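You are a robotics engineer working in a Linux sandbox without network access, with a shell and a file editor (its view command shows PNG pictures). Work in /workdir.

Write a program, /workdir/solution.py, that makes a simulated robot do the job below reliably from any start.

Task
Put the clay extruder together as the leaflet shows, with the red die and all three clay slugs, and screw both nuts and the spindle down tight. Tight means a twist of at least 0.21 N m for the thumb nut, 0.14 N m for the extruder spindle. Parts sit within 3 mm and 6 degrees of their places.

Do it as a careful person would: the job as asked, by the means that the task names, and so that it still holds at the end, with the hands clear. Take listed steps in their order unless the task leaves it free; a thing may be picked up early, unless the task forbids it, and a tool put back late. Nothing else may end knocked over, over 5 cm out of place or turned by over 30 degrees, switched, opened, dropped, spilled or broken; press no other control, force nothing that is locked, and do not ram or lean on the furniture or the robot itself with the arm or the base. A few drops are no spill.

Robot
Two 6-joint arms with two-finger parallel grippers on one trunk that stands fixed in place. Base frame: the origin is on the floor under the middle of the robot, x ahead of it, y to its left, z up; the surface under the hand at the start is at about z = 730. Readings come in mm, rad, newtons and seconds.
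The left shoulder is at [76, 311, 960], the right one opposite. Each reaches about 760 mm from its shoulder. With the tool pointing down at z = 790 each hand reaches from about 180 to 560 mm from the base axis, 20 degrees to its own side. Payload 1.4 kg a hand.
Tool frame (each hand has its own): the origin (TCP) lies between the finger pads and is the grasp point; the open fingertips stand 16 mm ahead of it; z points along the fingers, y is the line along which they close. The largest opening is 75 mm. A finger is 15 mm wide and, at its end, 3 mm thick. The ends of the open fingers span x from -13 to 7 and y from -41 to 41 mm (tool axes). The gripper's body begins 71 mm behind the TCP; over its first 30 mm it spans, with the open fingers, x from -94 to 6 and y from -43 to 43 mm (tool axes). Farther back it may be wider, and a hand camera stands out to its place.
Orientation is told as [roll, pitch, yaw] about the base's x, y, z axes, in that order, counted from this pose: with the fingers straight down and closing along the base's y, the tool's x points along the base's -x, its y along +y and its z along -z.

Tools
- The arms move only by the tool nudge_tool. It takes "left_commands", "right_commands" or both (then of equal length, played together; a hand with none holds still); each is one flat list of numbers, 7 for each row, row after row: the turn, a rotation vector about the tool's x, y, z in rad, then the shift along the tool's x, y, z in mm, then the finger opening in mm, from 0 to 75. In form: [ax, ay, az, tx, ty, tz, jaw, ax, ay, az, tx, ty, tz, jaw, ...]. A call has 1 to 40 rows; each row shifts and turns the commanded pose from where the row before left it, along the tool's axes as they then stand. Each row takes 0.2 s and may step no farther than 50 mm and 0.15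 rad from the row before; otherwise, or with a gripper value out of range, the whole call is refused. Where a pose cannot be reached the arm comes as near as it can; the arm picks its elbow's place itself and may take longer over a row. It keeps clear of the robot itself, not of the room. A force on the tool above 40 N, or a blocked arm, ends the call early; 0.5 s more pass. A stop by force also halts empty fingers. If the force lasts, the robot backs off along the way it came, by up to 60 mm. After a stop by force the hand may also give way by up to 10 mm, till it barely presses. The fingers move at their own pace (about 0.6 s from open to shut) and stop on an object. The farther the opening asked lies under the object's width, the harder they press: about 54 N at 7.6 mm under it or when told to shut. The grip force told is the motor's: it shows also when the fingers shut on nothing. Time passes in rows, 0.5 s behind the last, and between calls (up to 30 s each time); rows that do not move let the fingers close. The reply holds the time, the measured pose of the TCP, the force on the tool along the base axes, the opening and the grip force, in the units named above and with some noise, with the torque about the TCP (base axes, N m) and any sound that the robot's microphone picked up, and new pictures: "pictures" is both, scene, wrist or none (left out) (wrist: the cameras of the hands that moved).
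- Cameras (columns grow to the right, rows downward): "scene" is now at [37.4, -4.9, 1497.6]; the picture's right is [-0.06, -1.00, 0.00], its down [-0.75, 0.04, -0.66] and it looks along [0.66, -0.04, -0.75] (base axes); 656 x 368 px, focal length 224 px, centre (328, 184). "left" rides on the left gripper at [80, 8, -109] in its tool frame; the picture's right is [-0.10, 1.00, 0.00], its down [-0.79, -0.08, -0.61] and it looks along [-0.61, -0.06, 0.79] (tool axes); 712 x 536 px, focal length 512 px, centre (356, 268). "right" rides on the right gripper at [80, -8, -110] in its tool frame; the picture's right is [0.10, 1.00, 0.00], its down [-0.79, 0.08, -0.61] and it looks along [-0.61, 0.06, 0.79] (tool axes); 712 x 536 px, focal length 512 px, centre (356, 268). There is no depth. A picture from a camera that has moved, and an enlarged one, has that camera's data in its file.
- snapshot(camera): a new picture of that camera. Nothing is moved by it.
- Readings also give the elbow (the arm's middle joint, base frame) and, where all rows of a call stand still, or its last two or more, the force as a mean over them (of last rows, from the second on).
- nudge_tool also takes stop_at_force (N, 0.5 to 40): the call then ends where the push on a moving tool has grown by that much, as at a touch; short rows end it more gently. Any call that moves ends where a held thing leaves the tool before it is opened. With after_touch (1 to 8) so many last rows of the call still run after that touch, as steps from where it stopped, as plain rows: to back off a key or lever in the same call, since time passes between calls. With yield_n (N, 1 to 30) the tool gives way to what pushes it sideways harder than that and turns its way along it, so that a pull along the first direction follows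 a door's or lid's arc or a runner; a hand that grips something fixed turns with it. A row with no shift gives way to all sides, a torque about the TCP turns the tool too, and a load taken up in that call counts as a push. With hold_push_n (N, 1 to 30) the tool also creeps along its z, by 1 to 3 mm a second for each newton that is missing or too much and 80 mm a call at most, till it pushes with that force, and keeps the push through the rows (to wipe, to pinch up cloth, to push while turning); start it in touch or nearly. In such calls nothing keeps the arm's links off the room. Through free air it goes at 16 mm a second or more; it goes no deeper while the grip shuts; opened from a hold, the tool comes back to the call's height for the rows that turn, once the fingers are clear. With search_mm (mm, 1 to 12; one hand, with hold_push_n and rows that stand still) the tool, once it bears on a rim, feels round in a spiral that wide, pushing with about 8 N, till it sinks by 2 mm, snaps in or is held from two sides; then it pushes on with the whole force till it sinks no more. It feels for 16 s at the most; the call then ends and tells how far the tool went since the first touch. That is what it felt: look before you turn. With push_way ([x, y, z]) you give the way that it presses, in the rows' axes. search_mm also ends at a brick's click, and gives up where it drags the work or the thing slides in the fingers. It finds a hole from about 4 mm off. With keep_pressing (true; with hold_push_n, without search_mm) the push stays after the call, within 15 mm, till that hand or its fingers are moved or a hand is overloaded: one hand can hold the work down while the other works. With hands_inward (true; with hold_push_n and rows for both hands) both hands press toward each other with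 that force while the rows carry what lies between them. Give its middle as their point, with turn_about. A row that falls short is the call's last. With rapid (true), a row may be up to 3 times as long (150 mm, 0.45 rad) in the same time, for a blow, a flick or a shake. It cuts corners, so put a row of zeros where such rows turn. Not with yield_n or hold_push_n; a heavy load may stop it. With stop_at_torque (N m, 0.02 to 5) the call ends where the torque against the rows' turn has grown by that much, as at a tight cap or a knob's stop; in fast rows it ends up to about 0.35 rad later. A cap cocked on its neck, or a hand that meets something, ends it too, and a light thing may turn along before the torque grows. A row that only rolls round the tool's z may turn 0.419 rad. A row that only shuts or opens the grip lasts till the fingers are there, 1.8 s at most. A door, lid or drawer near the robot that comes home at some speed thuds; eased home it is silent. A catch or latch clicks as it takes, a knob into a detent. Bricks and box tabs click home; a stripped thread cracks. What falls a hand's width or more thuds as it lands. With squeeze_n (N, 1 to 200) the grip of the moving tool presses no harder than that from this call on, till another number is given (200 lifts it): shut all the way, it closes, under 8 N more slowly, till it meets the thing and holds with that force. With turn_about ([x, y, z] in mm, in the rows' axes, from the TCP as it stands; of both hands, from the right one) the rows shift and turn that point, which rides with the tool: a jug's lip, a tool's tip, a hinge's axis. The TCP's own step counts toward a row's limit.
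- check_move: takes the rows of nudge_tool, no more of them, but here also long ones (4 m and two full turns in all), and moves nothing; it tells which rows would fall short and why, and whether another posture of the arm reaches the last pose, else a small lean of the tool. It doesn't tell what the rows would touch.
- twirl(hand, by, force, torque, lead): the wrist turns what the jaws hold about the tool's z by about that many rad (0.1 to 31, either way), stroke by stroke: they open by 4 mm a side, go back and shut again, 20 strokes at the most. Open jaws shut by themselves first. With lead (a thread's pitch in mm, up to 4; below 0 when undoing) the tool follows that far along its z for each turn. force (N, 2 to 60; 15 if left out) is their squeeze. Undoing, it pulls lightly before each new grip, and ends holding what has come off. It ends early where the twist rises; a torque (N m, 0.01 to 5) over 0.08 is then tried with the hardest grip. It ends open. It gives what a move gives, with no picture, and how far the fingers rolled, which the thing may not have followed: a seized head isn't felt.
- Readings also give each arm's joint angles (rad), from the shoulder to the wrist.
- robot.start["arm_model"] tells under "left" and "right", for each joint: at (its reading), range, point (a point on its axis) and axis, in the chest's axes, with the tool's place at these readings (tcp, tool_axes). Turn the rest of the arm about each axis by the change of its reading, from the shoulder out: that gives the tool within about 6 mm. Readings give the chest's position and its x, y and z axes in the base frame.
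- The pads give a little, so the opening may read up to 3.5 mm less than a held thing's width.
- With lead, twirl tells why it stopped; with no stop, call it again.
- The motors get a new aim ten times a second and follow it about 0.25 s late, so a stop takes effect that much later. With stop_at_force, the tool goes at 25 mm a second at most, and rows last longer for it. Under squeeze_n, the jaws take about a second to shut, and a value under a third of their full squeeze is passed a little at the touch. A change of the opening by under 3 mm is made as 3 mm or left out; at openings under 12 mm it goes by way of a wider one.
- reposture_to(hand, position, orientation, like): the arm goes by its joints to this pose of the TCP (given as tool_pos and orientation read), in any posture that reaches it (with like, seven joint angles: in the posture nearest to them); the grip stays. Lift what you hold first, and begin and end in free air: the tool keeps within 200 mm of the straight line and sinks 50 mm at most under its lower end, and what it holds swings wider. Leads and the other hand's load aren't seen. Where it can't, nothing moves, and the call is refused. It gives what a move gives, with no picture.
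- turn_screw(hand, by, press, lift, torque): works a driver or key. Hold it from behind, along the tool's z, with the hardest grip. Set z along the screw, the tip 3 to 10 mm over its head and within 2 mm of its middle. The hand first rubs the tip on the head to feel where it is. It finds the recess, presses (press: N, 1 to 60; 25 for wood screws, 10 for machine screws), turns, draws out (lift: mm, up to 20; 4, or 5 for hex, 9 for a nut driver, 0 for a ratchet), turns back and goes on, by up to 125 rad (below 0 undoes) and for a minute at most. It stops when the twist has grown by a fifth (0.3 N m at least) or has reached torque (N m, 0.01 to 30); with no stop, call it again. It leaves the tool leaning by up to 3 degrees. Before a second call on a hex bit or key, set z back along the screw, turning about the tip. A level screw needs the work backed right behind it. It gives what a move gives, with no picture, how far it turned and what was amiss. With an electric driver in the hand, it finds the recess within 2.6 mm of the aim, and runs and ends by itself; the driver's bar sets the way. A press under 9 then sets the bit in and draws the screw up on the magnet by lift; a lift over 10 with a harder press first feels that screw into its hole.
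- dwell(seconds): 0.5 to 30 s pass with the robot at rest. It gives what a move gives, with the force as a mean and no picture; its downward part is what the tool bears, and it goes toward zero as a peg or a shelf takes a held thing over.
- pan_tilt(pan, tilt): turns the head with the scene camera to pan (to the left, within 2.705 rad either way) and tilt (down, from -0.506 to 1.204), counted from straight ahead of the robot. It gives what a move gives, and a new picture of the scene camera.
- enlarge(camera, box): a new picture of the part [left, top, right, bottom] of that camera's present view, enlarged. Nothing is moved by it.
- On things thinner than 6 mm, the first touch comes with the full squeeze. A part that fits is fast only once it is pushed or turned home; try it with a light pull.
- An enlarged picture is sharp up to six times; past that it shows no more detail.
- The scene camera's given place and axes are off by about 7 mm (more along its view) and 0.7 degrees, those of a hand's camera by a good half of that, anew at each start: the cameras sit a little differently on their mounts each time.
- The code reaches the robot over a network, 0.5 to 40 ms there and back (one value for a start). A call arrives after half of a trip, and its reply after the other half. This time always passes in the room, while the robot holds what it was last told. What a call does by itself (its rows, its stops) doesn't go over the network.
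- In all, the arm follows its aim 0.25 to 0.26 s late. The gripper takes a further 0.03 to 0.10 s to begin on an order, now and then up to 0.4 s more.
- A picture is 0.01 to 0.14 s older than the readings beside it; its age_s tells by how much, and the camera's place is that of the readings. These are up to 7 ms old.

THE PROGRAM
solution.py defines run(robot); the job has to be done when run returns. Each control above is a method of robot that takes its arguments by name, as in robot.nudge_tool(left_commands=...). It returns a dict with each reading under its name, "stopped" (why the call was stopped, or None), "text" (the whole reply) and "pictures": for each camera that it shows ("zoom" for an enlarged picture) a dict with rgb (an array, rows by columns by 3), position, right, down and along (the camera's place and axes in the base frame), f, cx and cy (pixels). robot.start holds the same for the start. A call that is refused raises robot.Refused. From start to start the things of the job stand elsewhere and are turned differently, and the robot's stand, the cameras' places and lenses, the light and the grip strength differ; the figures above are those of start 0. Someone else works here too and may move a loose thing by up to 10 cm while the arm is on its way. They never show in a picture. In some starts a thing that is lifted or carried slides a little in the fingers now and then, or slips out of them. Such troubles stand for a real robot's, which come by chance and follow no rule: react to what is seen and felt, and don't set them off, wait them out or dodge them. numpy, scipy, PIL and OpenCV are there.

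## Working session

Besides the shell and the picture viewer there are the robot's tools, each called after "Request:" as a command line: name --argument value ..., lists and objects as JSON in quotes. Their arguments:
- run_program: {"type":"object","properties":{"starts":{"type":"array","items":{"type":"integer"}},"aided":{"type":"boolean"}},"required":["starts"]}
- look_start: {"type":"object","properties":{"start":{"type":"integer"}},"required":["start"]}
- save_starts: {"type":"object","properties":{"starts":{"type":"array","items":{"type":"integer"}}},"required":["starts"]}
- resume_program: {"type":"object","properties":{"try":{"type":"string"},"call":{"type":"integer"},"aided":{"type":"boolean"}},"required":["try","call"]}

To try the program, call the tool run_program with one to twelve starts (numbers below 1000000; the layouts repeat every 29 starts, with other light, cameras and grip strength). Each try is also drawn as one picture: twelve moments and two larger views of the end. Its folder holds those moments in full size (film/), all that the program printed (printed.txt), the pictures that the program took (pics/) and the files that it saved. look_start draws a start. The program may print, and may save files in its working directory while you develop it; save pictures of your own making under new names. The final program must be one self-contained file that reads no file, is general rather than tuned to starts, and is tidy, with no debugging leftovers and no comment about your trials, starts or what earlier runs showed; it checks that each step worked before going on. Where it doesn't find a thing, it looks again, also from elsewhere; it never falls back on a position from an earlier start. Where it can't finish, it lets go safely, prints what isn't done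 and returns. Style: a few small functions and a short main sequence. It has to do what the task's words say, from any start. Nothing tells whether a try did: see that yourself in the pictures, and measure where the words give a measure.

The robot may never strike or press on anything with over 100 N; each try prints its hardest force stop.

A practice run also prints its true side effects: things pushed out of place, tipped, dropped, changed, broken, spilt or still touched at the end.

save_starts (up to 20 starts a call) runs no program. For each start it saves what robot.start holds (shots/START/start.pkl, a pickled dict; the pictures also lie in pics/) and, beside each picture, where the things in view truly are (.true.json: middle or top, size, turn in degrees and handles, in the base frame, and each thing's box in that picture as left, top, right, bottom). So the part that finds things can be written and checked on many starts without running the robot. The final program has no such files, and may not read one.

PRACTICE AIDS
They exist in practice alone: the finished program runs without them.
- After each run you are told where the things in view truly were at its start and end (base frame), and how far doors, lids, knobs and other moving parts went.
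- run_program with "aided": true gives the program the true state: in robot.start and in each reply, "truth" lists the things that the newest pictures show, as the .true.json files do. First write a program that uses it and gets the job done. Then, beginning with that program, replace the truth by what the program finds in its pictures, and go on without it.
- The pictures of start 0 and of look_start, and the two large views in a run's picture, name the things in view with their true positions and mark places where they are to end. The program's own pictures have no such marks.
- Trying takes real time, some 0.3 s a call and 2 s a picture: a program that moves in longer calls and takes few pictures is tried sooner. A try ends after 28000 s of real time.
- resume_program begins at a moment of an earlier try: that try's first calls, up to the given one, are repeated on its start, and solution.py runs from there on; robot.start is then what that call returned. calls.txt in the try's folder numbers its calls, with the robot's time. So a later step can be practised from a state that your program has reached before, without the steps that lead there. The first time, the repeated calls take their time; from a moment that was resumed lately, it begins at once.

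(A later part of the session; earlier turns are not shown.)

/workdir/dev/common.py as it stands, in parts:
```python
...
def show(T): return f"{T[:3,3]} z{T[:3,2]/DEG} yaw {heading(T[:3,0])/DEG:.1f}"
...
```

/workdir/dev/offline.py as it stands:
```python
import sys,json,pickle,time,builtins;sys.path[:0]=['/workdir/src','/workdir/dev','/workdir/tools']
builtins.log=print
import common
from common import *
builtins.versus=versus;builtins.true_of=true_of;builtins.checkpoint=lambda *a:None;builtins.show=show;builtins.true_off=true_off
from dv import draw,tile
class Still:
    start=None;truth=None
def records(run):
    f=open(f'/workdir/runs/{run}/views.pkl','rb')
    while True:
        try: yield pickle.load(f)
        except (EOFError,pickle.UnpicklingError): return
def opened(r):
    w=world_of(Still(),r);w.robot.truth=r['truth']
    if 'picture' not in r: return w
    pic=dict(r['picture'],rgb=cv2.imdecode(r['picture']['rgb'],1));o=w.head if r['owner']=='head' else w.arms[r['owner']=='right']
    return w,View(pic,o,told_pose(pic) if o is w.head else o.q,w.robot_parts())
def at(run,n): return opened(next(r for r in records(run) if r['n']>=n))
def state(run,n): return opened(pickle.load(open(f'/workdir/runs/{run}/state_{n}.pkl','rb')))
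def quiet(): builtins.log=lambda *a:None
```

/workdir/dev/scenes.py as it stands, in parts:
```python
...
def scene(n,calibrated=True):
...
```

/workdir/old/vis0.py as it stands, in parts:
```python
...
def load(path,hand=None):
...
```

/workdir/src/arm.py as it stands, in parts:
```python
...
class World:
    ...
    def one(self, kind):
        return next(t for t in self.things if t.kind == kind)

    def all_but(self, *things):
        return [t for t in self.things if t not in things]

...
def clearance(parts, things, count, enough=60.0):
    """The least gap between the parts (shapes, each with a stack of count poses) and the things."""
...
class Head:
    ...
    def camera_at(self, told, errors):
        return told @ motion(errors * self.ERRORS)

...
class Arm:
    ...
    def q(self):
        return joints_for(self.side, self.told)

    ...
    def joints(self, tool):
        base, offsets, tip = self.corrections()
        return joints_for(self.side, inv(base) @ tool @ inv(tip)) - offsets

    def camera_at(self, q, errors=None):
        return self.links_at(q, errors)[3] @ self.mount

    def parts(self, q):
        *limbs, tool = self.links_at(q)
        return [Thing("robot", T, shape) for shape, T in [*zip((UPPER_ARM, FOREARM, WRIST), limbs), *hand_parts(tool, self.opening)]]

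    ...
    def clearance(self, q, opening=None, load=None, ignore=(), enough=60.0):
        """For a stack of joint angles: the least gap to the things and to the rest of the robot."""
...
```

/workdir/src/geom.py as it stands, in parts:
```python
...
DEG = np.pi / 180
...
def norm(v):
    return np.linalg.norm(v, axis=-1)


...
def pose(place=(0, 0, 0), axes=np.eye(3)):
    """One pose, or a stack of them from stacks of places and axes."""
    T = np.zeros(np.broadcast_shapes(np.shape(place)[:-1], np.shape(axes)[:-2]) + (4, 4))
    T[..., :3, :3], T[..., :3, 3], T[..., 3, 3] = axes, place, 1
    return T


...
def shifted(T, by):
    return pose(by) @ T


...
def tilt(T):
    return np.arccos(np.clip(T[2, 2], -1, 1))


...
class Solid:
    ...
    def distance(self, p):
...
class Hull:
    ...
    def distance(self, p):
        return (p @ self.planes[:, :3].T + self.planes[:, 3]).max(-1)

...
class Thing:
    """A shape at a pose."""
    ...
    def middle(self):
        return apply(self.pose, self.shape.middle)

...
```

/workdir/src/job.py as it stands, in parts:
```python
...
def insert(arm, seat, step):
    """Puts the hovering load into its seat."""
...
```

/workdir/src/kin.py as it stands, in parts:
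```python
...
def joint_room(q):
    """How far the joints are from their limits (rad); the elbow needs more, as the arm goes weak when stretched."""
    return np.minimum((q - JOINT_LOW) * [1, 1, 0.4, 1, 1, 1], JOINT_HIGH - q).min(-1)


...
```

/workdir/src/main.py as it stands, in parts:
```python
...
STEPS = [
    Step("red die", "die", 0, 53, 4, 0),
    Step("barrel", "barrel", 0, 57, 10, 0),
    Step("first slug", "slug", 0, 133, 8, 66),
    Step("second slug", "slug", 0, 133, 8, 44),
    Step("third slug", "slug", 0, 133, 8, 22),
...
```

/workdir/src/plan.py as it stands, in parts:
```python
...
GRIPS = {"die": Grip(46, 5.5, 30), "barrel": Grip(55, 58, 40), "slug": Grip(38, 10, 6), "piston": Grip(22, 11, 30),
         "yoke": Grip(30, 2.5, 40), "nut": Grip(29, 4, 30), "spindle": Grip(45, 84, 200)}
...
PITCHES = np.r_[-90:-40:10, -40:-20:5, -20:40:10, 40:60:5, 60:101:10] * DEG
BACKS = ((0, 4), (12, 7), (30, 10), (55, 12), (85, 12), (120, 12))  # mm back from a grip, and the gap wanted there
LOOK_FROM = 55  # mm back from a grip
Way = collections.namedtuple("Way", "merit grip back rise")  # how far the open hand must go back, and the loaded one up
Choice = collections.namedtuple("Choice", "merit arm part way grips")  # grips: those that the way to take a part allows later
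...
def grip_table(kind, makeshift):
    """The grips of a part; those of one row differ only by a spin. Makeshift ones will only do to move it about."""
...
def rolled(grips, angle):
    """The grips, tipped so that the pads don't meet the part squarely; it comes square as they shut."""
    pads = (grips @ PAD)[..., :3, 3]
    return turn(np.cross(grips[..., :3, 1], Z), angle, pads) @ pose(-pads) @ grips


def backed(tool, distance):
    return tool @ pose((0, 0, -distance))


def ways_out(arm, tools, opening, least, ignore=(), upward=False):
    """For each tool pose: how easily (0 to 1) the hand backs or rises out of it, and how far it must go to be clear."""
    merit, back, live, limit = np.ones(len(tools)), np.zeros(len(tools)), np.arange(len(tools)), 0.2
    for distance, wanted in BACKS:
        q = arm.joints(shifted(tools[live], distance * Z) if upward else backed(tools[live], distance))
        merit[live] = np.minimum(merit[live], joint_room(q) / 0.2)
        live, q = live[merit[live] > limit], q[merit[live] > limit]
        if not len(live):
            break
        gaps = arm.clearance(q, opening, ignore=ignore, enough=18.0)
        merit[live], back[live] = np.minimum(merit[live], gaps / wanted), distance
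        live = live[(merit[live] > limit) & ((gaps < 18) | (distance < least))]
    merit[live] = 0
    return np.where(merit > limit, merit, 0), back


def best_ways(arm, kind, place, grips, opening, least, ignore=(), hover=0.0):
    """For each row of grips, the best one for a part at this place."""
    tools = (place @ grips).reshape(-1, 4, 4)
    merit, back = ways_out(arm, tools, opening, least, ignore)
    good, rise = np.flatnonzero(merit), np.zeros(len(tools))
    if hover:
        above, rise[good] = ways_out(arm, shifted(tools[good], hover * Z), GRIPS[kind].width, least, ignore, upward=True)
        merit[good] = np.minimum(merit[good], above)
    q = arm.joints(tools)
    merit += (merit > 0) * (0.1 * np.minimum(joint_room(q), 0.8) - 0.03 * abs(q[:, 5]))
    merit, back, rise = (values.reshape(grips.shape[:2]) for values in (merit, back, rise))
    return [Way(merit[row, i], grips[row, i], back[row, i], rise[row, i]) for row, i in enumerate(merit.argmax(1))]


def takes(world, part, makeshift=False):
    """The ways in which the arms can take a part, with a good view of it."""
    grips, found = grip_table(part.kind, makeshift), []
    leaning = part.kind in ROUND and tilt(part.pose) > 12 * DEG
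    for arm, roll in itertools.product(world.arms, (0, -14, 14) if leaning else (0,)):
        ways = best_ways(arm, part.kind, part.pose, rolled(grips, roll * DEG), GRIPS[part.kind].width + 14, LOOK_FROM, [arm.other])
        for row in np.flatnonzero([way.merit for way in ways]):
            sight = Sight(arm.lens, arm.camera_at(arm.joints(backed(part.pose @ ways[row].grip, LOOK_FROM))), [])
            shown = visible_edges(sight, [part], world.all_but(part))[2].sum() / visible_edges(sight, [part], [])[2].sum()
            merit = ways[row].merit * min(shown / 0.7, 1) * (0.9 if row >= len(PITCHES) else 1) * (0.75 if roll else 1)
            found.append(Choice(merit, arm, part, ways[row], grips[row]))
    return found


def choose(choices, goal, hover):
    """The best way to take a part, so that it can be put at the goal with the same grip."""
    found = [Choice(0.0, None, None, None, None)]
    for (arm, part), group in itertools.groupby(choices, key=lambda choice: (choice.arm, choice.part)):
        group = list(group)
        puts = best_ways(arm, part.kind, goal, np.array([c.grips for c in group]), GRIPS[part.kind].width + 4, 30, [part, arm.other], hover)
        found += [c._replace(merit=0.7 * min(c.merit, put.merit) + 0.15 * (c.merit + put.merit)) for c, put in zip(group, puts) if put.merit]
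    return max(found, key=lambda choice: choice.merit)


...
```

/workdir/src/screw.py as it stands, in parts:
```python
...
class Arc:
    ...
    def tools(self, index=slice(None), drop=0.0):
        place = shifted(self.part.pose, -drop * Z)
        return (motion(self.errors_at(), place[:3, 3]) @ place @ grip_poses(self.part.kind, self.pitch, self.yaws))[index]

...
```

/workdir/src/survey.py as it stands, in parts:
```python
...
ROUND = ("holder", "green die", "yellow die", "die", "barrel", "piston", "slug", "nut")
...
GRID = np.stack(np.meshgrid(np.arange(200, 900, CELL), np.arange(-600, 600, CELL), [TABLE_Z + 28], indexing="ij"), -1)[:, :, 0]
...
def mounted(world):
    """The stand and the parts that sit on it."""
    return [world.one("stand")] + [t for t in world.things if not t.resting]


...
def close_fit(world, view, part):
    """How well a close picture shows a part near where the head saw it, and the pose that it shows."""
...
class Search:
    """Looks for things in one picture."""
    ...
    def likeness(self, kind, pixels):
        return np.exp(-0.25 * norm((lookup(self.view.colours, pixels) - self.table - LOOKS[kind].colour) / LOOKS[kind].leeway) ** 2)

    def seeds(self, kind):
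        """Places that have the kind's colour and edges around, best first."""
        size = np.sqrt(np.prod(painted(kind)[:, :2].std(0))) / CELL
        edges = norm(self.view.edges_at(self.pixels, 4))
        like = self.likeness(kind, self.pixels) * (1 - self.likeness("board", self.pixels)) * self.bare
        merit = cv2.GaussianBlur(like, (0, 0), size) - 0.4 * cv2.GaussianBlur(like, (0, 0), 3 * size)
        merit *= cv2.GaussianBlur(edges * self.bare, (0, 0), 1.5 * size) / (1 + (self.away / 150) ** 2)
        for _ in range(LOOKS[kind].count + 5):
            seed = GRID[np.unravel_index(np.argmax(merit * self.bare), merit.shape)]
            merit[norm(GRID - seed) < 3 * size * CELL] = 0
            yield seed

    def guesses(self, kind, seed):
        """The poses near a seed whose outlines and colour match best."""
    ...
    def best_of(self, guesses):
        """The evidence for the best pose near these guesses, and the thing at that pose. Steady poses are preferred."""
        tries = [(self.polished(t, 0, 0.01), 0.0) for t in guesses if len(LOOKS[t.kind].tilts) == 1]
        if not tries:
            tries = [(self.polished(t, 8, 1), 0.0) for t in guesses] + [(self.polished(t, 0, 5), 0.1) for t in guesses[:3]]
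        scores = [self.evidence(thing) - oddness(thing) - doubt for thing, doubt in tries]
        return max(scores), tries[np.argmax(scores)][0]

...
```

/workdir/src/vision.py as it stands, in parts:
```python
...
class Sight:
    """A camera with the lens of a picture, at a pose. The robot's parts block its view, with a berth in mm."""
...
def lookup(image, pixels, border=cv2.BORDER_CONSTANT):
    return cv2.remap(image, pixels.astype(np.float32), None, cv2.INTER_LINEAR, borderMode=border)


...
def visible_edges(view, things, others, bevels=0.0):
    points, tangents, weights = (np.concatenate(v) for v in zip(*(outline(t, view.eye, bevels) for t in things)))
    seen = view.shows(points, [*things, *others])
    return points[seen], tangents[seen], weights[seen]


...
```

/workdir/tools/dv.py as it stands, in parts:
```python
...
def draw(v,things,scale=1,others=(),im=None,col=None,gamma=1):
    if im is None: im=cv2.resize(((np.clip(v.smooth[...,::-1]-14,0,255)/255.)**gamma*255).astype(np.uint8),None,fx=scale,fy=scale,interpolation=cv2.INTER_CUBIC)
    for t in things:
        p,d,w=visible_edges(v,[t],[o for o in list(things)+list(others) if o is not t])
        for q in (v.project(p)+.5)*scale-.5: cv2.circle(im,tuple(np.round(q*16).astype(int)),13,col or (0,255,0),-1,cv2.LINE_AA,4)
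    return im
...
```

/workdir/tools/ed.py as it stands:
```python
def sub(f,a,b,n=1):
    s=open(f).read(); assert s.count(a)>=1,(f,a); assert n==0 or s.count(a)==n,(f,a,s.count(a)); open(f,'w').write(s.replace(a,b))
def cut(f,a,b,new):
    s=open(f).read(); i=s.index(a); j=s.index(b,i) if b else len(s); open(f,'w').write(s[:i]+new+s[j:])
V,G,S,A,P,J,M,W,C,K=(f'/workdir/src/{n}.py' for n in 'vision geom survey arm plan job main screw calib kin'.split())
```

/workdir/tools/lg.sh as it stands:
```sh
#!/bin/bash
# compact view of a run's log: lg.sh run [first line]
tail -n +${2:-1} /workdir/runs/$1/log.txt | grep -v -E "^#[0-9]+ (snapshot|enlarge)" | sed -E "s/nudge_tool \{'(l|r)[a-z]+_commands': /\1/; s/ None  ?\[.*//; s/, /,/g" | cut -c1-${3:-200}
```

```bash
cd /workdir && grep -E "seed leaflet" runs/034_start13/log.txt | head -8; grep -h "seed leaflet" runs/034_start*/log.txt | awk '{print $6,$7}' | tr '\n' ' '; echo; grep -E "FETCH nut|relay|inspected" runs/033_start2/log.txt | head; cat > /tmp/t.py <<'EOF'
import sys;sys.path.insert(0,'/workdir/dev')
from scenes import *
n=2;w,v=scene(n);w.things=[Thing(*t) for t in pickle.load(open(f'/tmp/world{n}.pkl','rb'))]
for t in w.things:
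    if t.kind=='nut': print(t.middle,tilt(t.pose)/DEG,t.pose[:3,2],[(o.kind,round(o.distance(t.points).min())) for o in w.things if o is not t and o.distance(t.points).min()<30])
print([(t['centre'],t['tilt']) for t in w.truth if 'nut' in t['name']])
EOF
python /tmp/t.py
```

```text
  seed leaflet [ 608. -168.  758.] -0.0 [ 443.14 -277.37  874.5 ] 0
  seed leaflet [ 596. -236.  758.] -0.0 [ 422.91 -221.62  886.5 ] 0
  seed leaflet [488. -32. 758.] -0.0 [410.14 123.02 886.5 ] 0
  seed leaflet [504.  40. 758.] -0.0 [409.78 160.95 886.5 ] 0
  seed leaflet [532. -44. 758.] -0.01 [308.68  -5.78 872.39] 0
  seed leaflet [ 660. -476.  758.] -0.04 [ 519.93 -390.64  874.5 ] 0
  seed leaflet [ 612. -180.  758.] 0.0 [ 491.55 -211.32  886.5 ] 0
  seed leaflet [ 596. -248.  758.] -0.01 [ 491.65 -261.45  886.5 ] 0
0.23 [788.47 0.23 [788.47 0.22 [788.67 0.23 [788.47 758.] 0.03 0.11 [497.04 0.23 [791.5 0.23 [791.5 0.23 [791.51 0.23 [791.5 0.16 [500.65 0.11 [500.34 -0.01 [522.05 758.] -0.0 0.27 [796.14 -0.01 [516.31 758.] -0.0 0.28 [791.18 758.] -0.0 758.] -0.0 -0.0 [410.14 -0.0 [409.78 -0.01 [308.68 758.] -0.04 758.] 0.0 758.] -0.01 0.01 [ 0.0 [412.12 -0.01 [ 758.] -0.09 -0.01 [465.21 0.02 [641.95 758.] 0.05 -0.0 [ 0.02 [618.25 758.] 0.16 0.09 [424.16 0.05 [ 0.07 [ 758.] 0.03 -0.01 [ 758.] 0.04 758.] 0.0 758.] 0.0 0.05 [422.68 0.05 [422.69 0.04 [422.68 0.05 [488.95 758.] -0.01 758.] -0.01 -0.0 [412.07 -0.0 [412.07 -0.01 [310.19 758.] -0.07 758.] -0.0 758.] -0.01 -0.0 [412.1 0.0 [412.02 -0.01 [308.14 758.] -0.09 758.] 0.01 758.] 0.0 0.0 [412.08 0.01 [412.21 -0.01 [309.2 758.] -0.01 758.] -0.0 758.] -0.01 0.01 [ -0.0 [307.02 -0.0 [ 758.] -0.09 758.] -0.07 0.26 [879.73 -0.02 [403.59 758.] 0.0 758.] 0.0 758.] 0.24 758.] -0.12 -0.02 [405.72 -0.06 [ 758.] -0.06 758.] -0.01 758.] 0.26 -0.01 [406.42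 -0.01 [278.86 758.] 0.0 758.] 0.29 0.0 [332.88 -0.03 [333.6 -0.03 [333.5 758.] 0.0 758.] 0.23 0.23 [781.06 -0.02 [465.63 758.] 0.0 -0.02 [465.61 758.] 0.0 758.] 0.3 -0.0 [ 758.] 0.0 -0.0 [287.41 758.] 0.01 758.] 0.29 758.] -0.0 758.] -0.0 0.1 [505.16 0.1 [505.17 0.1 [505.16 0.21 [879.98 758.] -0.01 758.] 0.01 0.1 [493.82 0.1 [493.81 0.1 [493.8 758.] 0.23 0.21 [858.17 758.] -0.0 758.] 0.21 0.21 [858.16 758.] -0.04 758.] -0.02 0.21 [858.15 0.21 [858.14 758.] -0.0 758.] -0.02 758.] 0.21 758.] -0.02 0.21 [858.15 0.21 [858.11 758.] -0.0 758.] -0.02 758.] 0.21 758.] -0.02 0.21 [858.15 0.21 [858.12 758.] -0.0 758.] -0.03 758.] 0.21 758.] -0.02 0.21 [858.13 0.21 [858.16 758.] -0.0 758.] -0.02 758.] 0.21 758.] -0.02 0.21 [858.15 0.21 [858.13 758.] 0.21 758.] -0.0 758.] -0.02 758.] -0.02 758.] 0.23 -0.01 [458.76 0.23 [785.8 -0.02 [455.56 0.23 [785.79 758.] 0.23 758.] 0.22 -0.01 [286.56 0.22 [775.71 -0.0 [286.39 0.22 [775.71 0.22 [775.71 0.0 [357.99 0.0 [358.23 758.] -0.02 758.] 0.3 0.0 [364.47 0.0 [364.34 758.] 0.0 0.0 [364.35 758.] 0.27 -0.0 [320.9 0.23 [712.01 -0.0 [321.05 0.23 [712.01 758.] 0.23 758.] 0.23 -0.0 [316.67 -0.02 [377.52 0.22 [711.03 0.22 [711.03 758.] 0.22 758.] 0.22 758.] -0.0 0.01 [293.46 758.] 0.0 0.0 [ 0.0 [289.28 0.25 [847.01 758.] 0.01 0.01 [498.18 758.] 0.01 0.0 [ 0.01 [304.32 0.27 [861.37 
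FETCH nut [629.2 -30.5 750.1] tilt 31 TRUE d[-11.8  -5.5   6.1] tilt 48 right 1.02 55.0 pitch 70 False
FETCH nut [426.5 -74.6 751.5] tilt 0 TRUE d[-2.5 -4.6  0.5] tilt 0 right 0.98 55.0 pitch -35 False
  relay 0.0 0.0
  relay 0.0 0.0
  relay 0.0 0.0
  relay 0.0 0.0
  relay 0.0 0.0
  relay 0.0 0.0
[640.52 -25.08 744.08] 51.498194617195985 [0.78 0.01 0.62] [('table', 0), ('board', 0)]
[428.91 -70.02 751.36] 0.09232283857003185 [-0.  0.  1.] [('table', 12), ('board', 0), ('stand', 25)]
[([429.0, -70.0, 751.0], 0), ([641.0, -25.0, 744.0], 49)]
```

```bash
cd /workdir && cat > /tmp/t.py <<'EOF'
import sys;sys.path.insert(0,'/workdir/dev')
from scenes import *
n=2;w,v=scene(n);w.things=[Thing(*t) for t in pickle.load(open(f'/tmp/world{n}.pkl','rb'))]
p=[t for t in w.things if t.kind=='nut'][0]
for dx in (0,-5,-10):
    p.pose=shifted(p.pose,X*(-5 if dx else 0))
    print([(c.arm.name,round(c.merit,2),round(np.arctan2(-c.way.grip[2, 0], -c.way.grip[2, 2]) / DEG)) for c in takes(w,p)][:20])
w,v=scene(13);w.things=[Thing(*t) for t in pickle.load(open(f'/tmp/world13.pkl','rb'))]
im=draw(v,w.things[1:],1);cv2.imwrite('/tmp/m.png',cv2.resize(im,None,fx=.6,fy=.6,interpolation=cv2.INTER_AREA));print(w.one('board').middle)
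EOF
python /tmp/t.py
```

```text
[]
[]
[]
[520.52  14.99 736.01]
```

View /tmp/m.png

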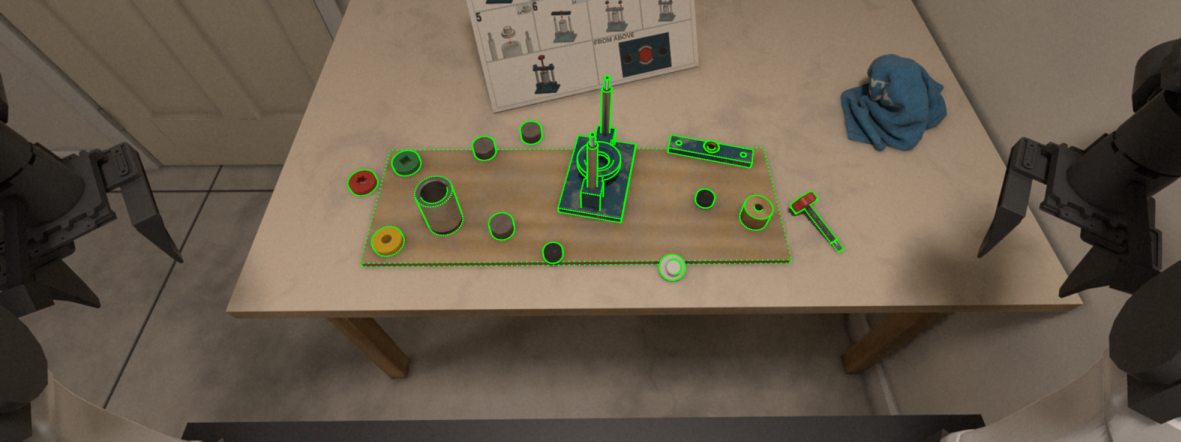

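```bash
cd /workdir && cat > /tmp/t.py <<'EOF'
import sys;sys.path.insert(0,'/workdir/dev')
from scenes import *
w,v=scene(13);w.things=[Thing(*t) for t in pickle.load(open(f'/tmp/world13.pkl','rb'))]
s=Search(w,v);px=np.array([[[650/.6,60/.6],[630/.6,65/.6],[660/.6,45/.6]]]);print(lookup(v.colours,px)-s.table,s.likeness('leaflet',px))
d=norm(s.pixels-px[0,0]);i=np.unravel_index(d.argmin(),d.shape);print(GRID[i],d.min(),s.bare[i],s.away[i])
for seed in s.seeds('leaflet'):
    sc,t=s.best_of(s.guesses('leaflet',seed));print(seed,sc,t.middle)
sc,t=s.best_of(s.guesses('leaflet',GRID[i]));print(sc,t.middle)
n=2;w,v=scene(n);w.things=[Thing(*t) for t in pickle.load(open(f'/tmp/world{n}.pkl','rb'))]
p=[t for t in w.things if t.kind=='nut'][0]
for arm in w.arms:
  for roll in (0,-14,14):
    g=rolled(grip_table('nut',False),roll*DEG);tools=(p.pose@g).reshape(-1,4,4);q=arm.joints(tools);ok=joint_room(q)>.04
    gaps=arm.clearance(q[ok],43,ignore=[arm.other],enough=18.) if ok.any() else np.zeros(1)
    print(arm.name,roll,ok.sum(),np.sort(gaps)[::-1][:5],joint_room(q[ok])[np.argsort(-gaps)[:5]] if ok.any() else '')
EOF
python /tmp/t.py
```

```text
[[[-0.51  0.03 -0.11]
  [-1.11 -0.77  0.12]
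  [-1.05 -0.73  0.13]]] [[0.16 0.93 0.94]]
[ 840. -128.  758.] 0.1764580334156435 True 209.4885663821102
[ 616. -176.  758.] -0.002529159651623988 [ 443.9  -285.95  874.5 ]
[ 600. -256.  758.] -0.012259405052277472 [ 495.17 -266.77  886.5 ]
[496. -44. 758.] 0.009418441743257054 [ 500.21 -174.76  886.5 ]
[508.  28. 758.] 0.0003099295988245869 [416.38 179.78 886.5 ]
[540. -56. 758.] -0.005014356351057698 [ 461.67 -229.17  886.5 ]
[ 664. -492.  758.] -0.0348085254910631 [ 522.72 -403.05  874.5 ]
0.25282788004609996 [883.2    1.77 862.5 ]
left 0 24 [-4.69 -5.03 -5.45 -5.59 -5.94] [0.17 0.27 0.32 0.2  0.11]
left -14 24 [-5.13 -5.6  -6.04 -6.16 -6.64] [0.18 0.28 0.3  0.33 0.15]
left 14 24 [ 0.18 -1.38 -5.38 -5.52 -5.96] [0.19 0.2  0.06 0.31 0.32]
right 0 32 [-3.85 -5.   -5.45 -5.5  -5.51] [0.3  0.37 0.29 0.27 0.35]
right -14 32 [-3.67 -4.5  -5.21 -5.22 -6.06] [0.26 0.29 0.17 0.27 0.3 ]
right 14 31 [-5.03 -5.63 -5.66 -6.14 -6.21] [0.37 0.38 0.36 0.27 0.3 ]
```

```bash
cd /workdir && PYTHONPATH=tools python - <<'EOF'
from ed import *
sub(S,'/ (1 + (self.away / 150) ** 2)','/ (1 + (self.away / 150) ** 2 * (kind != "leaflet"))')
EOF
cat > /tmp/t.py <<'EOF'
import sys;sys.path.insert(0,'/workdir/dev')
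from offline import *
n=2
from scenes import scene
w,v=scene(n);w.things=[Thing(*t) for t in pickle.load(open(f'/tmp/world{n}.pkl','rb'))]
p=[t for t in w.things if t.kind=='nut'][0];print(w.one('stand').pose,w.one('board').middle)
for arm in w.arms:
  for roll in (0,-14,14,-24,24,-35,35):
    g=rolled(grip_table('nut',False),roll*DEG);tools=(p.pose@g).reshape(-1,4,4);q=arm.joints(tools);ok=joint_room(q)>.04
    gaps=arm.clearance(q[ok],43,ignore=[arm.other],enough=18.) if ok.any() else np.zeros(1)
    i=np.argmax(gaps);print(arm.name,roll,ok.sum(),np.sort(gaps)[::-1][:5],joint_room(q[ok])[np.argsort(-gaps)[:5]],tools[ok][i][:3,2],[(t.kind,round(arm.clearance(q[ok][i][None],43,ignore=[arm.other]+w.all_but(t))[0])) for t in w.things if t.kind in('board','stand','table','nut')])
builtins.log=print
for r in records('033_start2'):
    if r['by']=='look_at':
        w,v=opened(r);c=[t for t in w.things if t.kind=='nut' and t.middle[0]>600]
        if c and norm(v.eye-c[0].middle)<220 and len(mounted(w))==8:
            s,T=close_fit(w,v,c[0]);print(r['n'],s,show(T));cv2.imwrite('/tmp/m.png',draw(v,[c[0].at(T)],1,w.things,gamma=.6));break
EOF
python /tmp/t.py
```

```text
[[ -0.     1.    -0.   520.18]
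 [ -1.    -0.    -0.   -35.02]
 [ -0.     0.     1.   742.  ]
 [  0.     0.     0.     1.  ]] [520.32 -35.01 736.02]
left 0 24 [-4.69 -5.03 -5.45 -5.59 -5.94] [0.17 0.27 0.32 0.2  0.11] [ 0.43 -0.72 -0.54] [('table', -5), ('board', 0), ('stand', 8), ('nut', 7), ('nut', 60)]
left -14 24 [-5.13 -5.6  -6.04 -6.16 -6.64] [0.18 0.28 0.3  0.33 0.15] [ 0.51 -0.59 -0.63] [('table', -5), ('board', 0), ('stand', -10), ('nut', 6), ('nut', 60)]
left 14 24 [ 0.18 -1.38 -5.38 -5.52 -5.96] [0.19 0.2  0.06 0.31 0.32] [ 0.51 -0.59 -0.63] [('table', 0), ('board', 2), ('stand', 6), ('nut', 6), ('nut', 60)]
left -24 24 [-5.62 -5.64 -5.68 -5.79 -5.84] [0.31 0.2  0.32 0.28 0.27] [ 0.7  -0.37 -0.62] [('table', -6), ('board', -5), ('stand', -6), ('nut', 8), ('nut', 50)]
left 24 27 [-1.24 -2.8  -5.02 -5.09 -5.12] [0.2  0.21 0.27 0.16 0.28] [ 0.51 -0.59 -0.63] [('table', 3), ('board', -1), ('stand', 13), ('nut', 7), ('nut', 60)]
left -35 25 [-5.   -5.22 -5.23 -5.4  -5.41] [0.31 0.21 0.18 0.27 0.28] [ 0.69 -0.34 -0.64] [('table', -5), ('board', -5), ('stand', -11), ('nut', 6), ('nut', 52)]
left 35 33 [-3.94 -5.67 -5.86 -5.94 -5.97] [0.22 0.23 0.27 0.31 0.27] [ 0.51 -0.59 -0.63] [('table', 6), ('board', -4), ('stand', 11), ('nut', 6), ('nut', 60)]
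right 0 32 [-3.85 -5.   -5.45 -5.5  -5.51] [0.3  0.37 0.29 0.27 0.35] [ 0.75  0.07 -0.66] [('table', 5), ('board', 3), ('stand', -4), ('nut', 7), ('nut', 41)]
right -14 32 [-3.67 -4.5  -5.21 -5.22 -6.06] [0.26 0.29 0.17 0.27 0.3 ] [ 0.45  0.69 -0.57] [('table', -1), ('board', -4), ('stand', -2), ('nut', 6), ('nut', 60)]
right 14 31 [-5.03 -5.63 -5.66 -6.14 -6.21] [0.37 0.38 0.36 0.27 0.3 ] [ 0.7   0.36 -0.62] [('table', -2), ('board', 0), ('stand', -5), ('nut', 6), ('nut', 42)]
right -24 35 [-0.47 -5.64 -5.89 -6.1  -6.22] [0.06 0.19 0.28 0.39 0.19] [ 0.35  0.63 -0.7 ] [('table', 1), ('board', 0), ('stand', 9), ('nut', 7), ('nut', 60)]
right 24 30 [-5.06 -5.24 -5.43 -5.61 -5.96] [0.38 0.37 0.27 0.26 0.35] [ 0.7   0.33 -0.63] [('table', -5), ('board', -6), ('stand', -7), ('nut', 8), ('nut', 42)]
right -35 46 [-0.93 -2.49 -2.73 -4.06 -4.29] [0.12 0.13 0.13 0.09 0.14] [ 0.3   0.73 -0.61] [('table', 4), ('board', -1), ('stand', 20), ('nut', 6), ('nut', 60)]
right 35 36 [-2.54 -3.51 -4.09 -5.07 -5.11] [0.09 0.09 0.11 0.1  0.28] [ 0.47  0.33 -0.82] [('table', -2), ('board', -3), ('stand', 4), ('nut', 6), ('nut', 60)]
```

View /tmp/m.png

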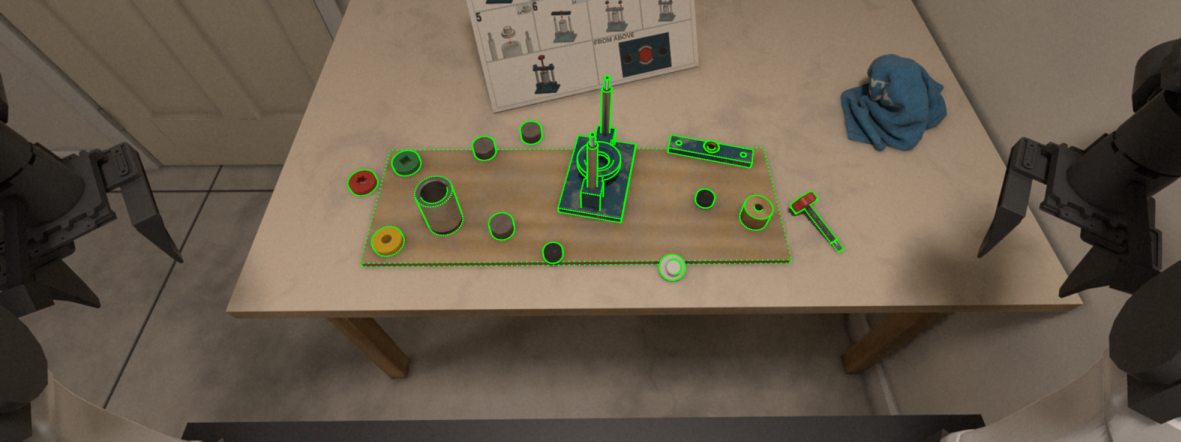

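```bash
cd /workdir && n=$(grep -n "FETCH nut" runs/033_start2/log.txt | head -1 | cut -d: -f1); tools/lg.sh 033_start2 $n 220 | grep -v -E "follow|seed" | head -24; grep -n -E "FETCH|TROUBLE" runs/033_start2/log.txt | cut -c1-150 | tail -12
```

```text
FETCH nut [629.2 -30.5 750.1] tilt 31 TRUE d[-11.8  -5.5   6.1] tilt 48 right 1.02 55.0 pitch 70 False
#496 r1} t=587.5 [277.5,-423.7,999.7] F[0.0,-0.9,-0.6] M[0.04,0.01,-0.01] o=42.8 g=0.0
#497 r21} t=592.3 [608.9,-68.1,796.8] F[-2.1,0.2,-0.1] M[0.01,-0.02,-0.05] o=42.8 g=0.0
  close nut [(np.float64(0.29),np.float64(0.66),45),(np.float64(0.18),np.float64(0.51),35),(np.float64(0.19),np.float64(0.53),33),(np.float64(0.3),np.float64(0.68),45),(np.float64(0.29),np.float64(0.67),45),(np.float64(0
  seen nut [636.5 -35.2 748.5] tilt 45 TRUE d[ -4.5 -10.2   4.5] tilt 48 shift [ 7.34 -4.67 -1.68] [ 6.93 14.32] moved []
FETCH nut [426.5 -74.6 751.5] tilt 0 TRUE d[-2.5 -4.6  0.5] tilt 0 right 0.98 55.0 pitch -35 False
#512 r1} t=598.4 [609.1,-68.1,796.9] F[-1.3,0.5,0.5] M[0.0,0.02,-0.02] o=42.8 g=0.0
#513 r35} t=608.8 [408.1,-39.8,803.6] F[1.7,-0.3,0.8] M[-0.03,0.03,0.03] o=42.8 g=0.1
  close nut [(np.float64(0.25),np.float64(0.62),2),(np.float64(0.27),np.float64(0.65),10),(np.float64(0.25),np.float64(0.62),1),(np.float64(0.23),np.float64(0.61),13),(np.float64(0.12),np.float64(0.48),147),(np.float64(0
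  seen nut [424.2 -75.5 755.7] tilt 2 TRUE d[-4.8 -5.5  4.7] tilt 0 shift [-2.34 -0.93  4.17] [4.91 2.49] moved []
#528 r4} t=614.4 [417.6,-57.4,774.7] F[1.3,1.3,-0.9] M[-0.02,-0.01,-0.02] o=42.8 g=0.1
#529 r4} t=615.8 [420.3,-61.6,762.8] F[-2.1,-1.9,0.3] M[0.03,0.01,0.01] o=42.8 g=0.1
#530 r1} t=616.5 [421.1,-64.2,762.4] F[0.5,1.0,-1.8] M[0.03,-0.01,0.0] o=42.8 g=0.0
#531 r1} t=617.2 [422.1,-62.9,763.5] F[0.3,-1.0,-1.0] M[-0.02,0.01,-0.01] o=42.8 g=0.0
  miss [-0.85 -0.16 -0.05]
#532 r1,'squeeze_n': 30} t=618.6 [421.9,-62.9,763.6] F[-0.5,-0.1,0.1] M[0.01,-0.01,0.0] o=29.0 g=29.1
#533 r6} t=620.3 [420.8,-63.3,791.1] F[-0.2,-0.4,-0.2] M[-0.02,-0.02,0.01] o=29.0 g=28.9
  load 0.97 [-8.93  1.01 16.46 -1.86  8.14 -0.72]
  held nut [423.6 -77.2 764.5] tilt 6 TRUE d[ -5.4  -6.2 -14.5] tilt 1
CHECKPOINT taken 534 226
#535 r13} t=624.0 [507.2,-79.7,1001.0] F[-1.4,-0.7,-0.9] M[-0.01,-0.03,0.01] o=29.0 g=29.3
  load 0.99 [-0.24  0.04  0.49 -0.03 -0.18 -0.02]
#537 r4} t=625.5 [513.9,-86.8,972.2] F[1.5,1.5,0.9] M[0.0,-0.01,-0.02] o=29.0 g=28.9
  load 0.99 [ 0.01 -0.   -0.03 -0.01  0.03 -0.  ]
570:FETCH slug [450.  144.3 753. ] tilt 0 TRUE d[-1.  -4.7  0. ] tilt 0 right 0.95 55.0 pitch 50 False
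674:FETCH slug [641.7 145.8 747.7] tilt 26 TRUE d[-1.3 -6.2 -0.3] tilt 27 left 0.93 55.0 pitch 70 False
783:FETCH piston [ 396.8 -231.7  748.8] tilt 28 TRUE d[-3.2 -4.7 -0.2] tilt 32 right 0.81 55.0 pitch -50 False
888:FETCH yoke [ 615.2 -239.3  751.9] tilt 0 TRUE d[-2.8 -6.3 -0.1] tilt 0 right 0.91 55.0 pitch 55 False
985:FETCH nut [629.2 -30.5 750.1] tilt 31 TRUE d[-11.8  -5.5   6.1] tilt 48 right 1.02 55.0 pitch 70 False
1009:FETCH nut [426.5 -74.6 751.5] tilt 0 TRUE d[-2.5 -4.6  0.5] tilt 0 right 0.98 55.0 pitch -35 False
1317:TROUBLE no hand can take the nut
1341:TROUBLE no hand can take the nut
1365:TROUBLE no hand can take the nut
1389:TROUBLE no hand can take the nut
1413:TROUBLE no hand can take the nut
1437:TROUBLE no hand can take the nut
```

```bash
cd /workdir && PYTHONPATH=tools python - <<'EOF'
from ed import *
cut(P,'def takes(','def choose(','''def takes(world, part, makeshift=False):
    """The ways in which the arms can take a part, with a good view of it. A leaning part may be taken askew, or higher."""
    grips, found = grip_table(part.kind, makeshift), []
    leaning = part.kind in ROUND and tilt(part.pose) > 12 * DEG
    for arm, (roll, higher) in itertools.product(world.arms, SKEWS if leaning else SKEWS[:1]):
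        skewed = shifted(rolled(grips, roll * DEG), higher * part.pose[2, :3])
        ways = best_ways(arm, part.kind, part.pose, skewed, GRIPS[part.kind].width + 14, LOOK_FROM, [arm.other])
        for row in np.flatnonzero([way.merit for way in ways]):
            sight = Sight(arm.lens, arm.camera_at(arm.joints(backed(part.pose @ ways[row].grip, LOOK_FROM))), [])
            shown = visible_edges(sight, [part], world.all_but(part))[2].sum() / visible_edges(sight, [part], [])[2].sum()
            merit = ways[row].merit * min(shown / 0.7, 1) * (0.9 if row >= len(PITCHES) else 1)
            found.append(Choice(merit * (1 - abs(roll) / 60 - higher / 30), arm, part, ways[row], grips[row]))
    return found


''')
sub(P,'LOOK_FROM = 55','SKEWS = [(0, 0), (-14, 0), (14, 0), (0, 4), (-14, 4), (14, 4), (-22, 4), (22, 4)]  # degrees of roll, mm higher\nLOOK_FROM = 55')
EOF
rm /tmp/world13.pkl; export OMP_NUM_THREADS=1; time (python dev/dry.py 2 11 13 15 25 27 > /tmp/a.txt 2>&1 & python dev/dry.py 1 7 14 26 9 24 21 > /tmp/b.txt 2>&1; wait); cat /tmp/a.txt /tmp/b.txt | sort -n | cut -c1-200
```

```text
 1 die l0.6 bar r1.0 slu l1.0 slu l1.0 slu l1.0 pis l0.9 yok l1.0 nut r1.0[r100] nut l0.9[l144] spi r1.0[l120] 11s
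 2 die l0.8 bar l1.1 slu l1.0 slu l1.0 slu l0.9 pis l0.9 yok r1.0 nut r1.0[r144] nut -0.0(RELAY 0.0)[l136] spi r1.0[r128] 9s
 7 die l0.6 bar l1.0 slu l1.0 slu l1.0 slu l1.0 pis l0.9 yok l0.9 nut l1.0[l152] nut l1.0[l176] spi r0.6[l136] 10s
 9 die l0.8 bar l1.1 slu l1.0 slu l1.0 slu l1.0 piston MISSING yok -0.0(RELAY 0.4) nut l1.0[l144] nut r1.0[r136] spi r1.0[l128] 7s
11 die l0.7 bar l1.0 slu l1.0 slu l1.0 slu l1.0 pis l0.8 yok r0.9 nut r1.0[l160] nut l0.4(RELAY 0.4)[l136] spi r1.1[l136] 10s
13 die -0.0(RELAY 0.9) bar r1.0 slu l1.0 slu l1.0 slu l0.9 pis l0.9 yok r0.9 nut r1.0[r84] nut l1.0[l136] spi r1.0[l120] 8s
13 found: 
14 die l0.8 bar r1.1 slu r1.0 slu l1.0 slu l1.0 pis r0.8 yok r1.0 nut r1.0[r152] nut r0.3(RELAY 0.4)[r168] spi r1.1[r136] 20s
15 die l0.6 bar l1.1 slu l1.0 slu l1.0 slu l1.0 pis l0.9 yok r1.0 nut l1.0[l176] nut -0.0(RELAY 0.6)[l152] spi r1.0[l136] 10s
21 die l0.8 bar l1.0 slu l1.0 slu l1.0 slu l1.0 pis r0.8 yok r0.5 nut r1.0[l152] nut MISSING spi r0.7[l136] 9s
24 die l0.5 bar r1.0 slu l1.0 slu l1.0 slu l1.0 pis l0.9 yok -0.0(RELAY 1.0) nut r1.0[r120] nut r0.5[l136] spi r1.0[l120] 7s
25 die l0.9 bar r1.1 slu l1.0 slu l1.0 slu l1.0 pis r0.8 yok r0.6 nut l1.0[l144] nut -0.0(RELAY 1.0)[r96] spi r1.0[l120] 8s
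26 die l0.9 bar l1.1 slu l1.0 slu l1.0 slu l1.0 pis l0.9 yok r1.0 nut r1.0[l152] nut r0.9[r144] spi r0.7[l136] 17s
27 die -0.0(RELAY 1.0) bar l1.0 slu l1.0 slu r1.0 slu l1.0 pis r0.8 yok r0.9 nut r1.0[r144] nut r1.0[r104] spi r1.0[r128] 7s
real	1m21.897s
user	2m40.511s
sys	0m0.468s
```

```bash
cd /workdir && cat > /tmp/t.py <<'EOF'
import sys;sys.path.insert(0,'/workdir/dev')
from scenes import *
import plan
n=int(sys.argv[1]);w,v=scene(n);w.things=[Thing(*t) for t in pickle.load(open(f'/tmp/world{n}.pkl','rb'))]
for st in STEPS[:8]:
    seat=w.one('stand').pose@pose((st.x,0,st.z));parts=[t for t in w.things if t.kind==st.kind and t.resting]
    if st.kind=='nut': parts=[choose([t for p in parts for t in takes(w,p)],seat,st.hover).part]
    w.things.remove(parts[0]);w.things.append(Thing(st.kind,shifted(seat,-st.fall*Z),resting=False))
p=[t for t in w.things if t.kind=='nut' and t.resting][0];print(p.middle,show(p.pose),show(w.one('stand').pose))
print([(c.arm.name,round(c.merit,2)) for c in takes(w,p)][:20])
for arm in w.arms:
  for roll,hi in SKEWS+[(-30,6),(30,6),(-14,7),(14,7),(-22,7),(22,7)]:
    g=shifted(rolled(grip_table('nut',False),roll*DEG),hi*p.pose[2,:3]);tools=(p.pose@g).reshape(-1,4,4);q=arm.joints(tools);ok=joint_room(q)>.04
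    if not ok.any(): continue
    gaps=arm.clearance(q[ok],43,ignore=[arm.other],enough=18.)
    i=np.argmax(gaps);T=tools[ok][i]
    print(arm.name,roll,hi,ok.sum(),np.sort(gaps)[::-1][:3],joint_room(q[ok])[np.argsort(-gaps)[:3]],T[:3,2],[(t.kind,round(arm.clearance(q[ok][i][None],43,ignore=[arm.other]+w.all_but(t))[0])) for t in w.things if arm.clearance(q[ok][i][None],43,ignore=[arm.other]+w.all_but(t))[0]<5],[round(arm.clearance(arm.joints(backed(T,d))[None],43,ignore=[arm.other])[0]) for d,_ in BACKS])
EOF
python /tmp/t.py 2
```

```text
[640.52 -25.08 744.08] [633.2  -25.14 738.26] z[44.84  0.39 35.67] yaw 112.9 [520.18 -35.02 742.  ] z[-0.  -0.  57.3] yaw -90.0
[]
left 0 0 24 [-4.69 -5.03 -5.45] [0.17 0.27 0.32] [ 0.43 -0.72 -0.54] [('table', -5), ('board', 0)] [-5, 2, 6, 13, 29, 37]
left -14 0 24 [-5.13 -5.6  -6.04] [0.18 0.28 0.3 ] [ 0.51 -0.59 -0.63] [('table', -5), ('board', 0), ('stand', -10)] [-5, -3, 2, 17, 19, 16]
left 14 0 24 [ 0.18 -1.38 -5.38] [0.19 0.2  0.06] [ 0.51 -0.59 -0.63] [('table', 0), ('board', 2)] [0, 8, 11, 15, 12, 8]
left 0 4 24 [-0.69 -2.24 -5.59] [0.17 0.18 0.21] [ 0.43 -0.72 -0.54] [('table', -1), ('board', 4), ('nut', 4)] [-1, 6, 8, 17, 33, 37]
left -14 4 24 [-3.69 -5.05 -5.25] [0.07 0.27 0.09] [ 0.35 -0.83 -0.43] [('table', -4), ('board', -2), ('nut', 3)] [-4, -1, 2, 8, 21, 36]
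left 14 4 26 [ 4.18  2.62 -4.45] [0.19 0.2  0.19] [ 0.51 -0.59 -0.63] [('table', 4)] [4, 9, 14, 15, 11, 8]
left -22 4 24 [-5.13 -5.4  -5.54] [0.27 0.31 0.06] [ 0.5  -0.78 -0.37] [('table', -5), ('board', -7), ('stand', -6), ('nut', 5)] [-5, -6, -3, 3, 14, 27]
left 22 4 27 [ 3.14  1.86 -5.26] [0.2  0.21 0.32] [ 0.51 -0.59 -0.63] [('board', 3), ('yoke', 3)] [3, 7, 11, 13, 10, 6]
left -30 6 25 [-5.14 -5.54 -5.67] [0.33 0.19 0.18] [ 0.65 -0.51 -0.57] [('table', -2), ('board', -5), ('stand', -10), ('nut', 4), ('die', -2), ('barrel', -2)] [-5, -6, -3, 14, 5, 4]
left 30 6 28 [-1.07 -1.09 -5.1 ] [0.22 0.21 0.34] [ 0.51 -0.59 -0.63] [('board', 1), ('nut', 5), ('yoke', -1)] [-1, 1, 7, 10, 5, 0]
left -14 7 24 [-0.69 -2.25 -5.02] [0.08 0.1  0.2 ] [ 0.35 -0.83 -0.43] [('table', -1), ('board', 0), ('nut', 0)] [-1, 2, 4, 11, 24, 39]
left 14 7 26 [ 4.96  4.96 -1.45] [0.19 0.2  0.19] [ 0.51 -0.59 -0.63] [('nut', 5)] [5, 8, 16, 15, 10, 7]
left -22 7 24 [-3.32 -4.86 -4.89] [0.06 0.19 0.08] [ 0.35 -0.83 -0.43] [('table', -1), ('board', -3), ('nut', 2)] [-3, 0, 2, 11, 24, 39]
left 22 7 28 [ 3.16  3.14 -4.08] [0.21 0.2  0.21] [ 0.51 -0.59 -0.63] [('board', 5), ('nut', 5), ('yoke', 3)] [3, 5, 11, 11, 9, 6]
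right 0 0 32 [-5.   -5.5  -5.62] [0.37 0.27 0.19] [ 0.57  0.68 -0.45] [('table', -5), ('board', -13), ('stand', -12)] [-5, -8, -6, 5, 3, 11]
right -14 0 32 [-3.67 -5.21 -5.22] [0.26 0.17 0.27] [ 0.45  0.69 -0.57] [('table', -1), ('board', -4), ('stand', -2)] [-4, 3, 12, 18, 17, 18]
right 14 0 31 [-5.03 -5.63 -5.66] [0.37 0.38 0.36] [ 0.7   0.36 -0.62] [('table', -2), ('board', 0), ('stand', -5), ('die', -7), ('barrel', -3), ('slug', 0), ('yoke', -25), ('nut', -19)] [-5, -6, -9, -10, -7, -7]
right 0 4 32 [-5.12 -5.28 -5.87] [0.39 0.28 0.2 ] [ 0.64  0.55 -0.53] [('table', 1), ('board', -5), ('stand', -14), ('nut', 5), ('yoke', -8), ('nut', -5)] [-5, -13, -4, 2, -11, -6]
right -14 4 32 [-0.97 -1.22 -5.61] [0.26 0.27 0.18] [ 0.45  0.69 -0.57] [('table', 3), ('board', 0), ('stand', -1)] [-1, 7, 14, 20, 17, 16]
right 14 4 31 [-5.3  -5.38 -5.54] [0.27 0.32 0.37] [ 0.42  0.87 -0.27] [('table', -5), ('board', -8), ('stand', -13), ('nut', 4)] [-5, -7, -5, -5, 0, 9]
right -22 4 34 [-2.06 -3.62 -7.88] [0.27 0.28 0.04] [ 0.45  0.69 -0.57] [('table', 5), ('board', -2), ('stand', 3), ('yoke', 3)] [-2, 5, 15, 18, 15, 13]
right 22 4 30 [-5.09 -5.21 -5.46] [0.36 0.35 0.18] [ 0.59  0.64 -0.49] [('table', -4), ('board', -5), ('stand', -11)] [-5, -12, -1, 11, 8, 8]
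right -30 6 39 [ 6.42  4.92 -0.87] [0.06 0.09 0.29] [ 0.28  0.74 -0.61] [] [6, 9, 19, 32, 32, 28]
right 30 6 34 [-5.26 -5.63 -5.75] [0.27 0.17 0.32] [ 0.51  0.56 -0.65] [('table', 0), ('board', -2), ('stand', -5), ('nut', 3), ('die', -5), ('barrel', -9), ('slug', -7), ('slug', 5)] [-5, -5, -8, -1, 14, 1]
right -14 7 32 [ 1.97  0.48 -5.81] [0.26 0.27 0.38] [ 0.45  0.69 -0.57] [('board', 3), ('stand', 2), ('nut', 4)] [2, 7, 16, 20, 17, 16]
right 14 7 31 [-4.99 -5.27 -5.45] [0.06 0.26 0.33] [ 0.27  0.9  -0.35] [('table', -3), ('board', -5), ('stand', 3), ('nut', 2)] [-5, -1, 1, 5, 15, 27]
right -22 7 34 [ 0.94 -0.62 -6.43] [0.27 0.28 0.26] [ 0.45  0.69 -0.57] [('board', 1), ('stand', 3), ('nut', 4), ('yoke', 3)] [1, 7, 16, 18, 15, 11]
right 22 7 30 [-5.21 -5.57 -5.59] [0.35 0.26 0.24] [ 0.73  0.17 -0.66] [('board', 3), ('stand', -6), ('nut', 3), ('die', -10), ('barrel', -5), ('slug', -8), ('slug', -2), ('slug', -6), ('piston', -10), ('yoke', -34), ('nut', -31)] [-5, -7, -13, -19, -5, -9]
```

```bash
cd /workdir && PYTHONPATH=tools python - <<'EOF'
from ed import *
cut(P,'def ways_out(','def best_ways(','''def ways_out(arm, tools, opening, least, ignore=(), upward=False):
    """For each tool pose: how easily (0 to 1) the hand backs or rises out of it, and how far it must go to be clear."""
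    so_far, best, back, live = np.ones(len(tools)), np.full(len(tools), 0.2), np.zeros(len(tools)), np.arange(len(tools))
    for distance, wanted in BACKS:
        q = arm.joints(shifted(tools[live], distance * Z) if upward else backed(tools[live], distance))
        so_far[live] = np.minimum(so_far[live], joint_room(q) / 0.2)
        live, q = live[so_far[live] > best[live]], q[so_far[live] > best[live]]
        if not len(live):
            break
        gaps = arm.clearance(q, opening, ignore=ignore, enough=18.0)
        so_far[live] = np.minimum(so_far[live], gaps / wanted)
        if distance >= least:
            merit = so_far[live] * (gaps / 18) ** 2
            back[live[merit > best[live]]] = distance
            best[live] = np.maximum(best[live], merit)
        live = live[so_far[live] > best[live]]
    return best * (back > 0), back


''')
EOF
export OMP_NUM_THREADS=1; time (python dev/dry.py 2 11 13 15 25 27 > /tmp/a.txt 2>&1 & python dev/dry.py 1 7 14 26 9 24 21 > /tmp/b.txt 2>&1; wait); cat /tmp/a.txt /tmp/b.txt | sort -n | cut -c1-200
```

```text
 1 die l0.6 bar r1.0 slu l1.0 slu l1.0 slu l1.0 pis l0.9 yok l1.0 nut r1.0[r100] nut l0.9[l144] spi r1.0[l120] 12s
 2 die l0.8 bar l1.1 slu l1.0 slu l1.0 slu l0.9 pis l0.9 yok r1.0 nut r1.0[r144] nut l0.5[l136] spi r1.0[r128] 10s
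 7 die l0.6 bar l1.0 slu l1.0 slu l1.0 slu l1.0 pis l0.9 yok l0.9 nut l1.0[l152] nut l1.0[l176] spi r0.6[l136] 10s
 9 die l0.8 bar l1.1 slu l1.0 slu l1.0 slu l1.0 piston MISSING yok -0.0(RELAY 0.4) nut l1.0[l144] nut r1.0[r136] spi r1.0[l128] 6s
11 die l0.7 bar l1.0 slu l1.0 slu l1.0 slu l1.0 pis l0.8 yok r0.9 nut r1.0[l160] nut l0.4(RELAY 0.4)[l136] spi r1.1[l136] 11s
13 die l0.4(RELAY 0.9) bar r1.0 slu l1.0 slu l1.0 slu l0.9 pis l0.9 yok r0.9 nut r1.0[r84] nut l1.0[l136] spi r1.0[l120] 7s
14 die l0.8 bar r1.1 slu r1.0 slu l1.0 slu l1.0 pis r0.8 yok r1.0 nut r1.0[r152] nut r0.3(RELAY 0.4)[r168] spi r1.1[r136] 20s
15 die l0.6 bar l1.1 slu l1.0 slu l1.0 slu l1.0 pis l0.9 yok r1.0 nut l1.0[l176] nut -0.0(RELAY 0.6)[l152] spi r1.0[l136] 9s
21 die l0.8 bar l1.0 slu l1.0 slu l1.0 slu l1.0 pis r0.8 yok r0.5 nut r1.0[l152] nut MISSING spi r0.7[l136] 9s
24 die l0.5 bar r1.0 slu l1.0 slu l1.0 slu l1.0 pis l0.9 yok -0.0(RELAY 1.0) nut r1.0[r120] nut r0.5[l136] spi r1.0[l120] 7s
25 die l0.9 bar r1.1 slu l1.0 slu l1.0 slu l1.0 pis r0.8 yok r0.6 nut l1.0[l144] nut -0.0(RELAY 1.0)[r96] spi r1.0[l120] 7s
26 die l0.9 bar l1.1 slu l1.0 slu l1.0 slu l1.0 pis l0.9 yok r1.0 nut r1.0[l152] nut r0.9[r144] spi r0.7[l136] 16s
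27 die l0.6 bar l1.0 slu l1.0 slu r1.0 slu l1.0 pis r0.8 yok r0.9 nut r1.0[r144] nut r1.0[r104] spi r1.0[r128] 6s
real	1m21.261s
user	2m11.801s
sys	0m0.447s
```

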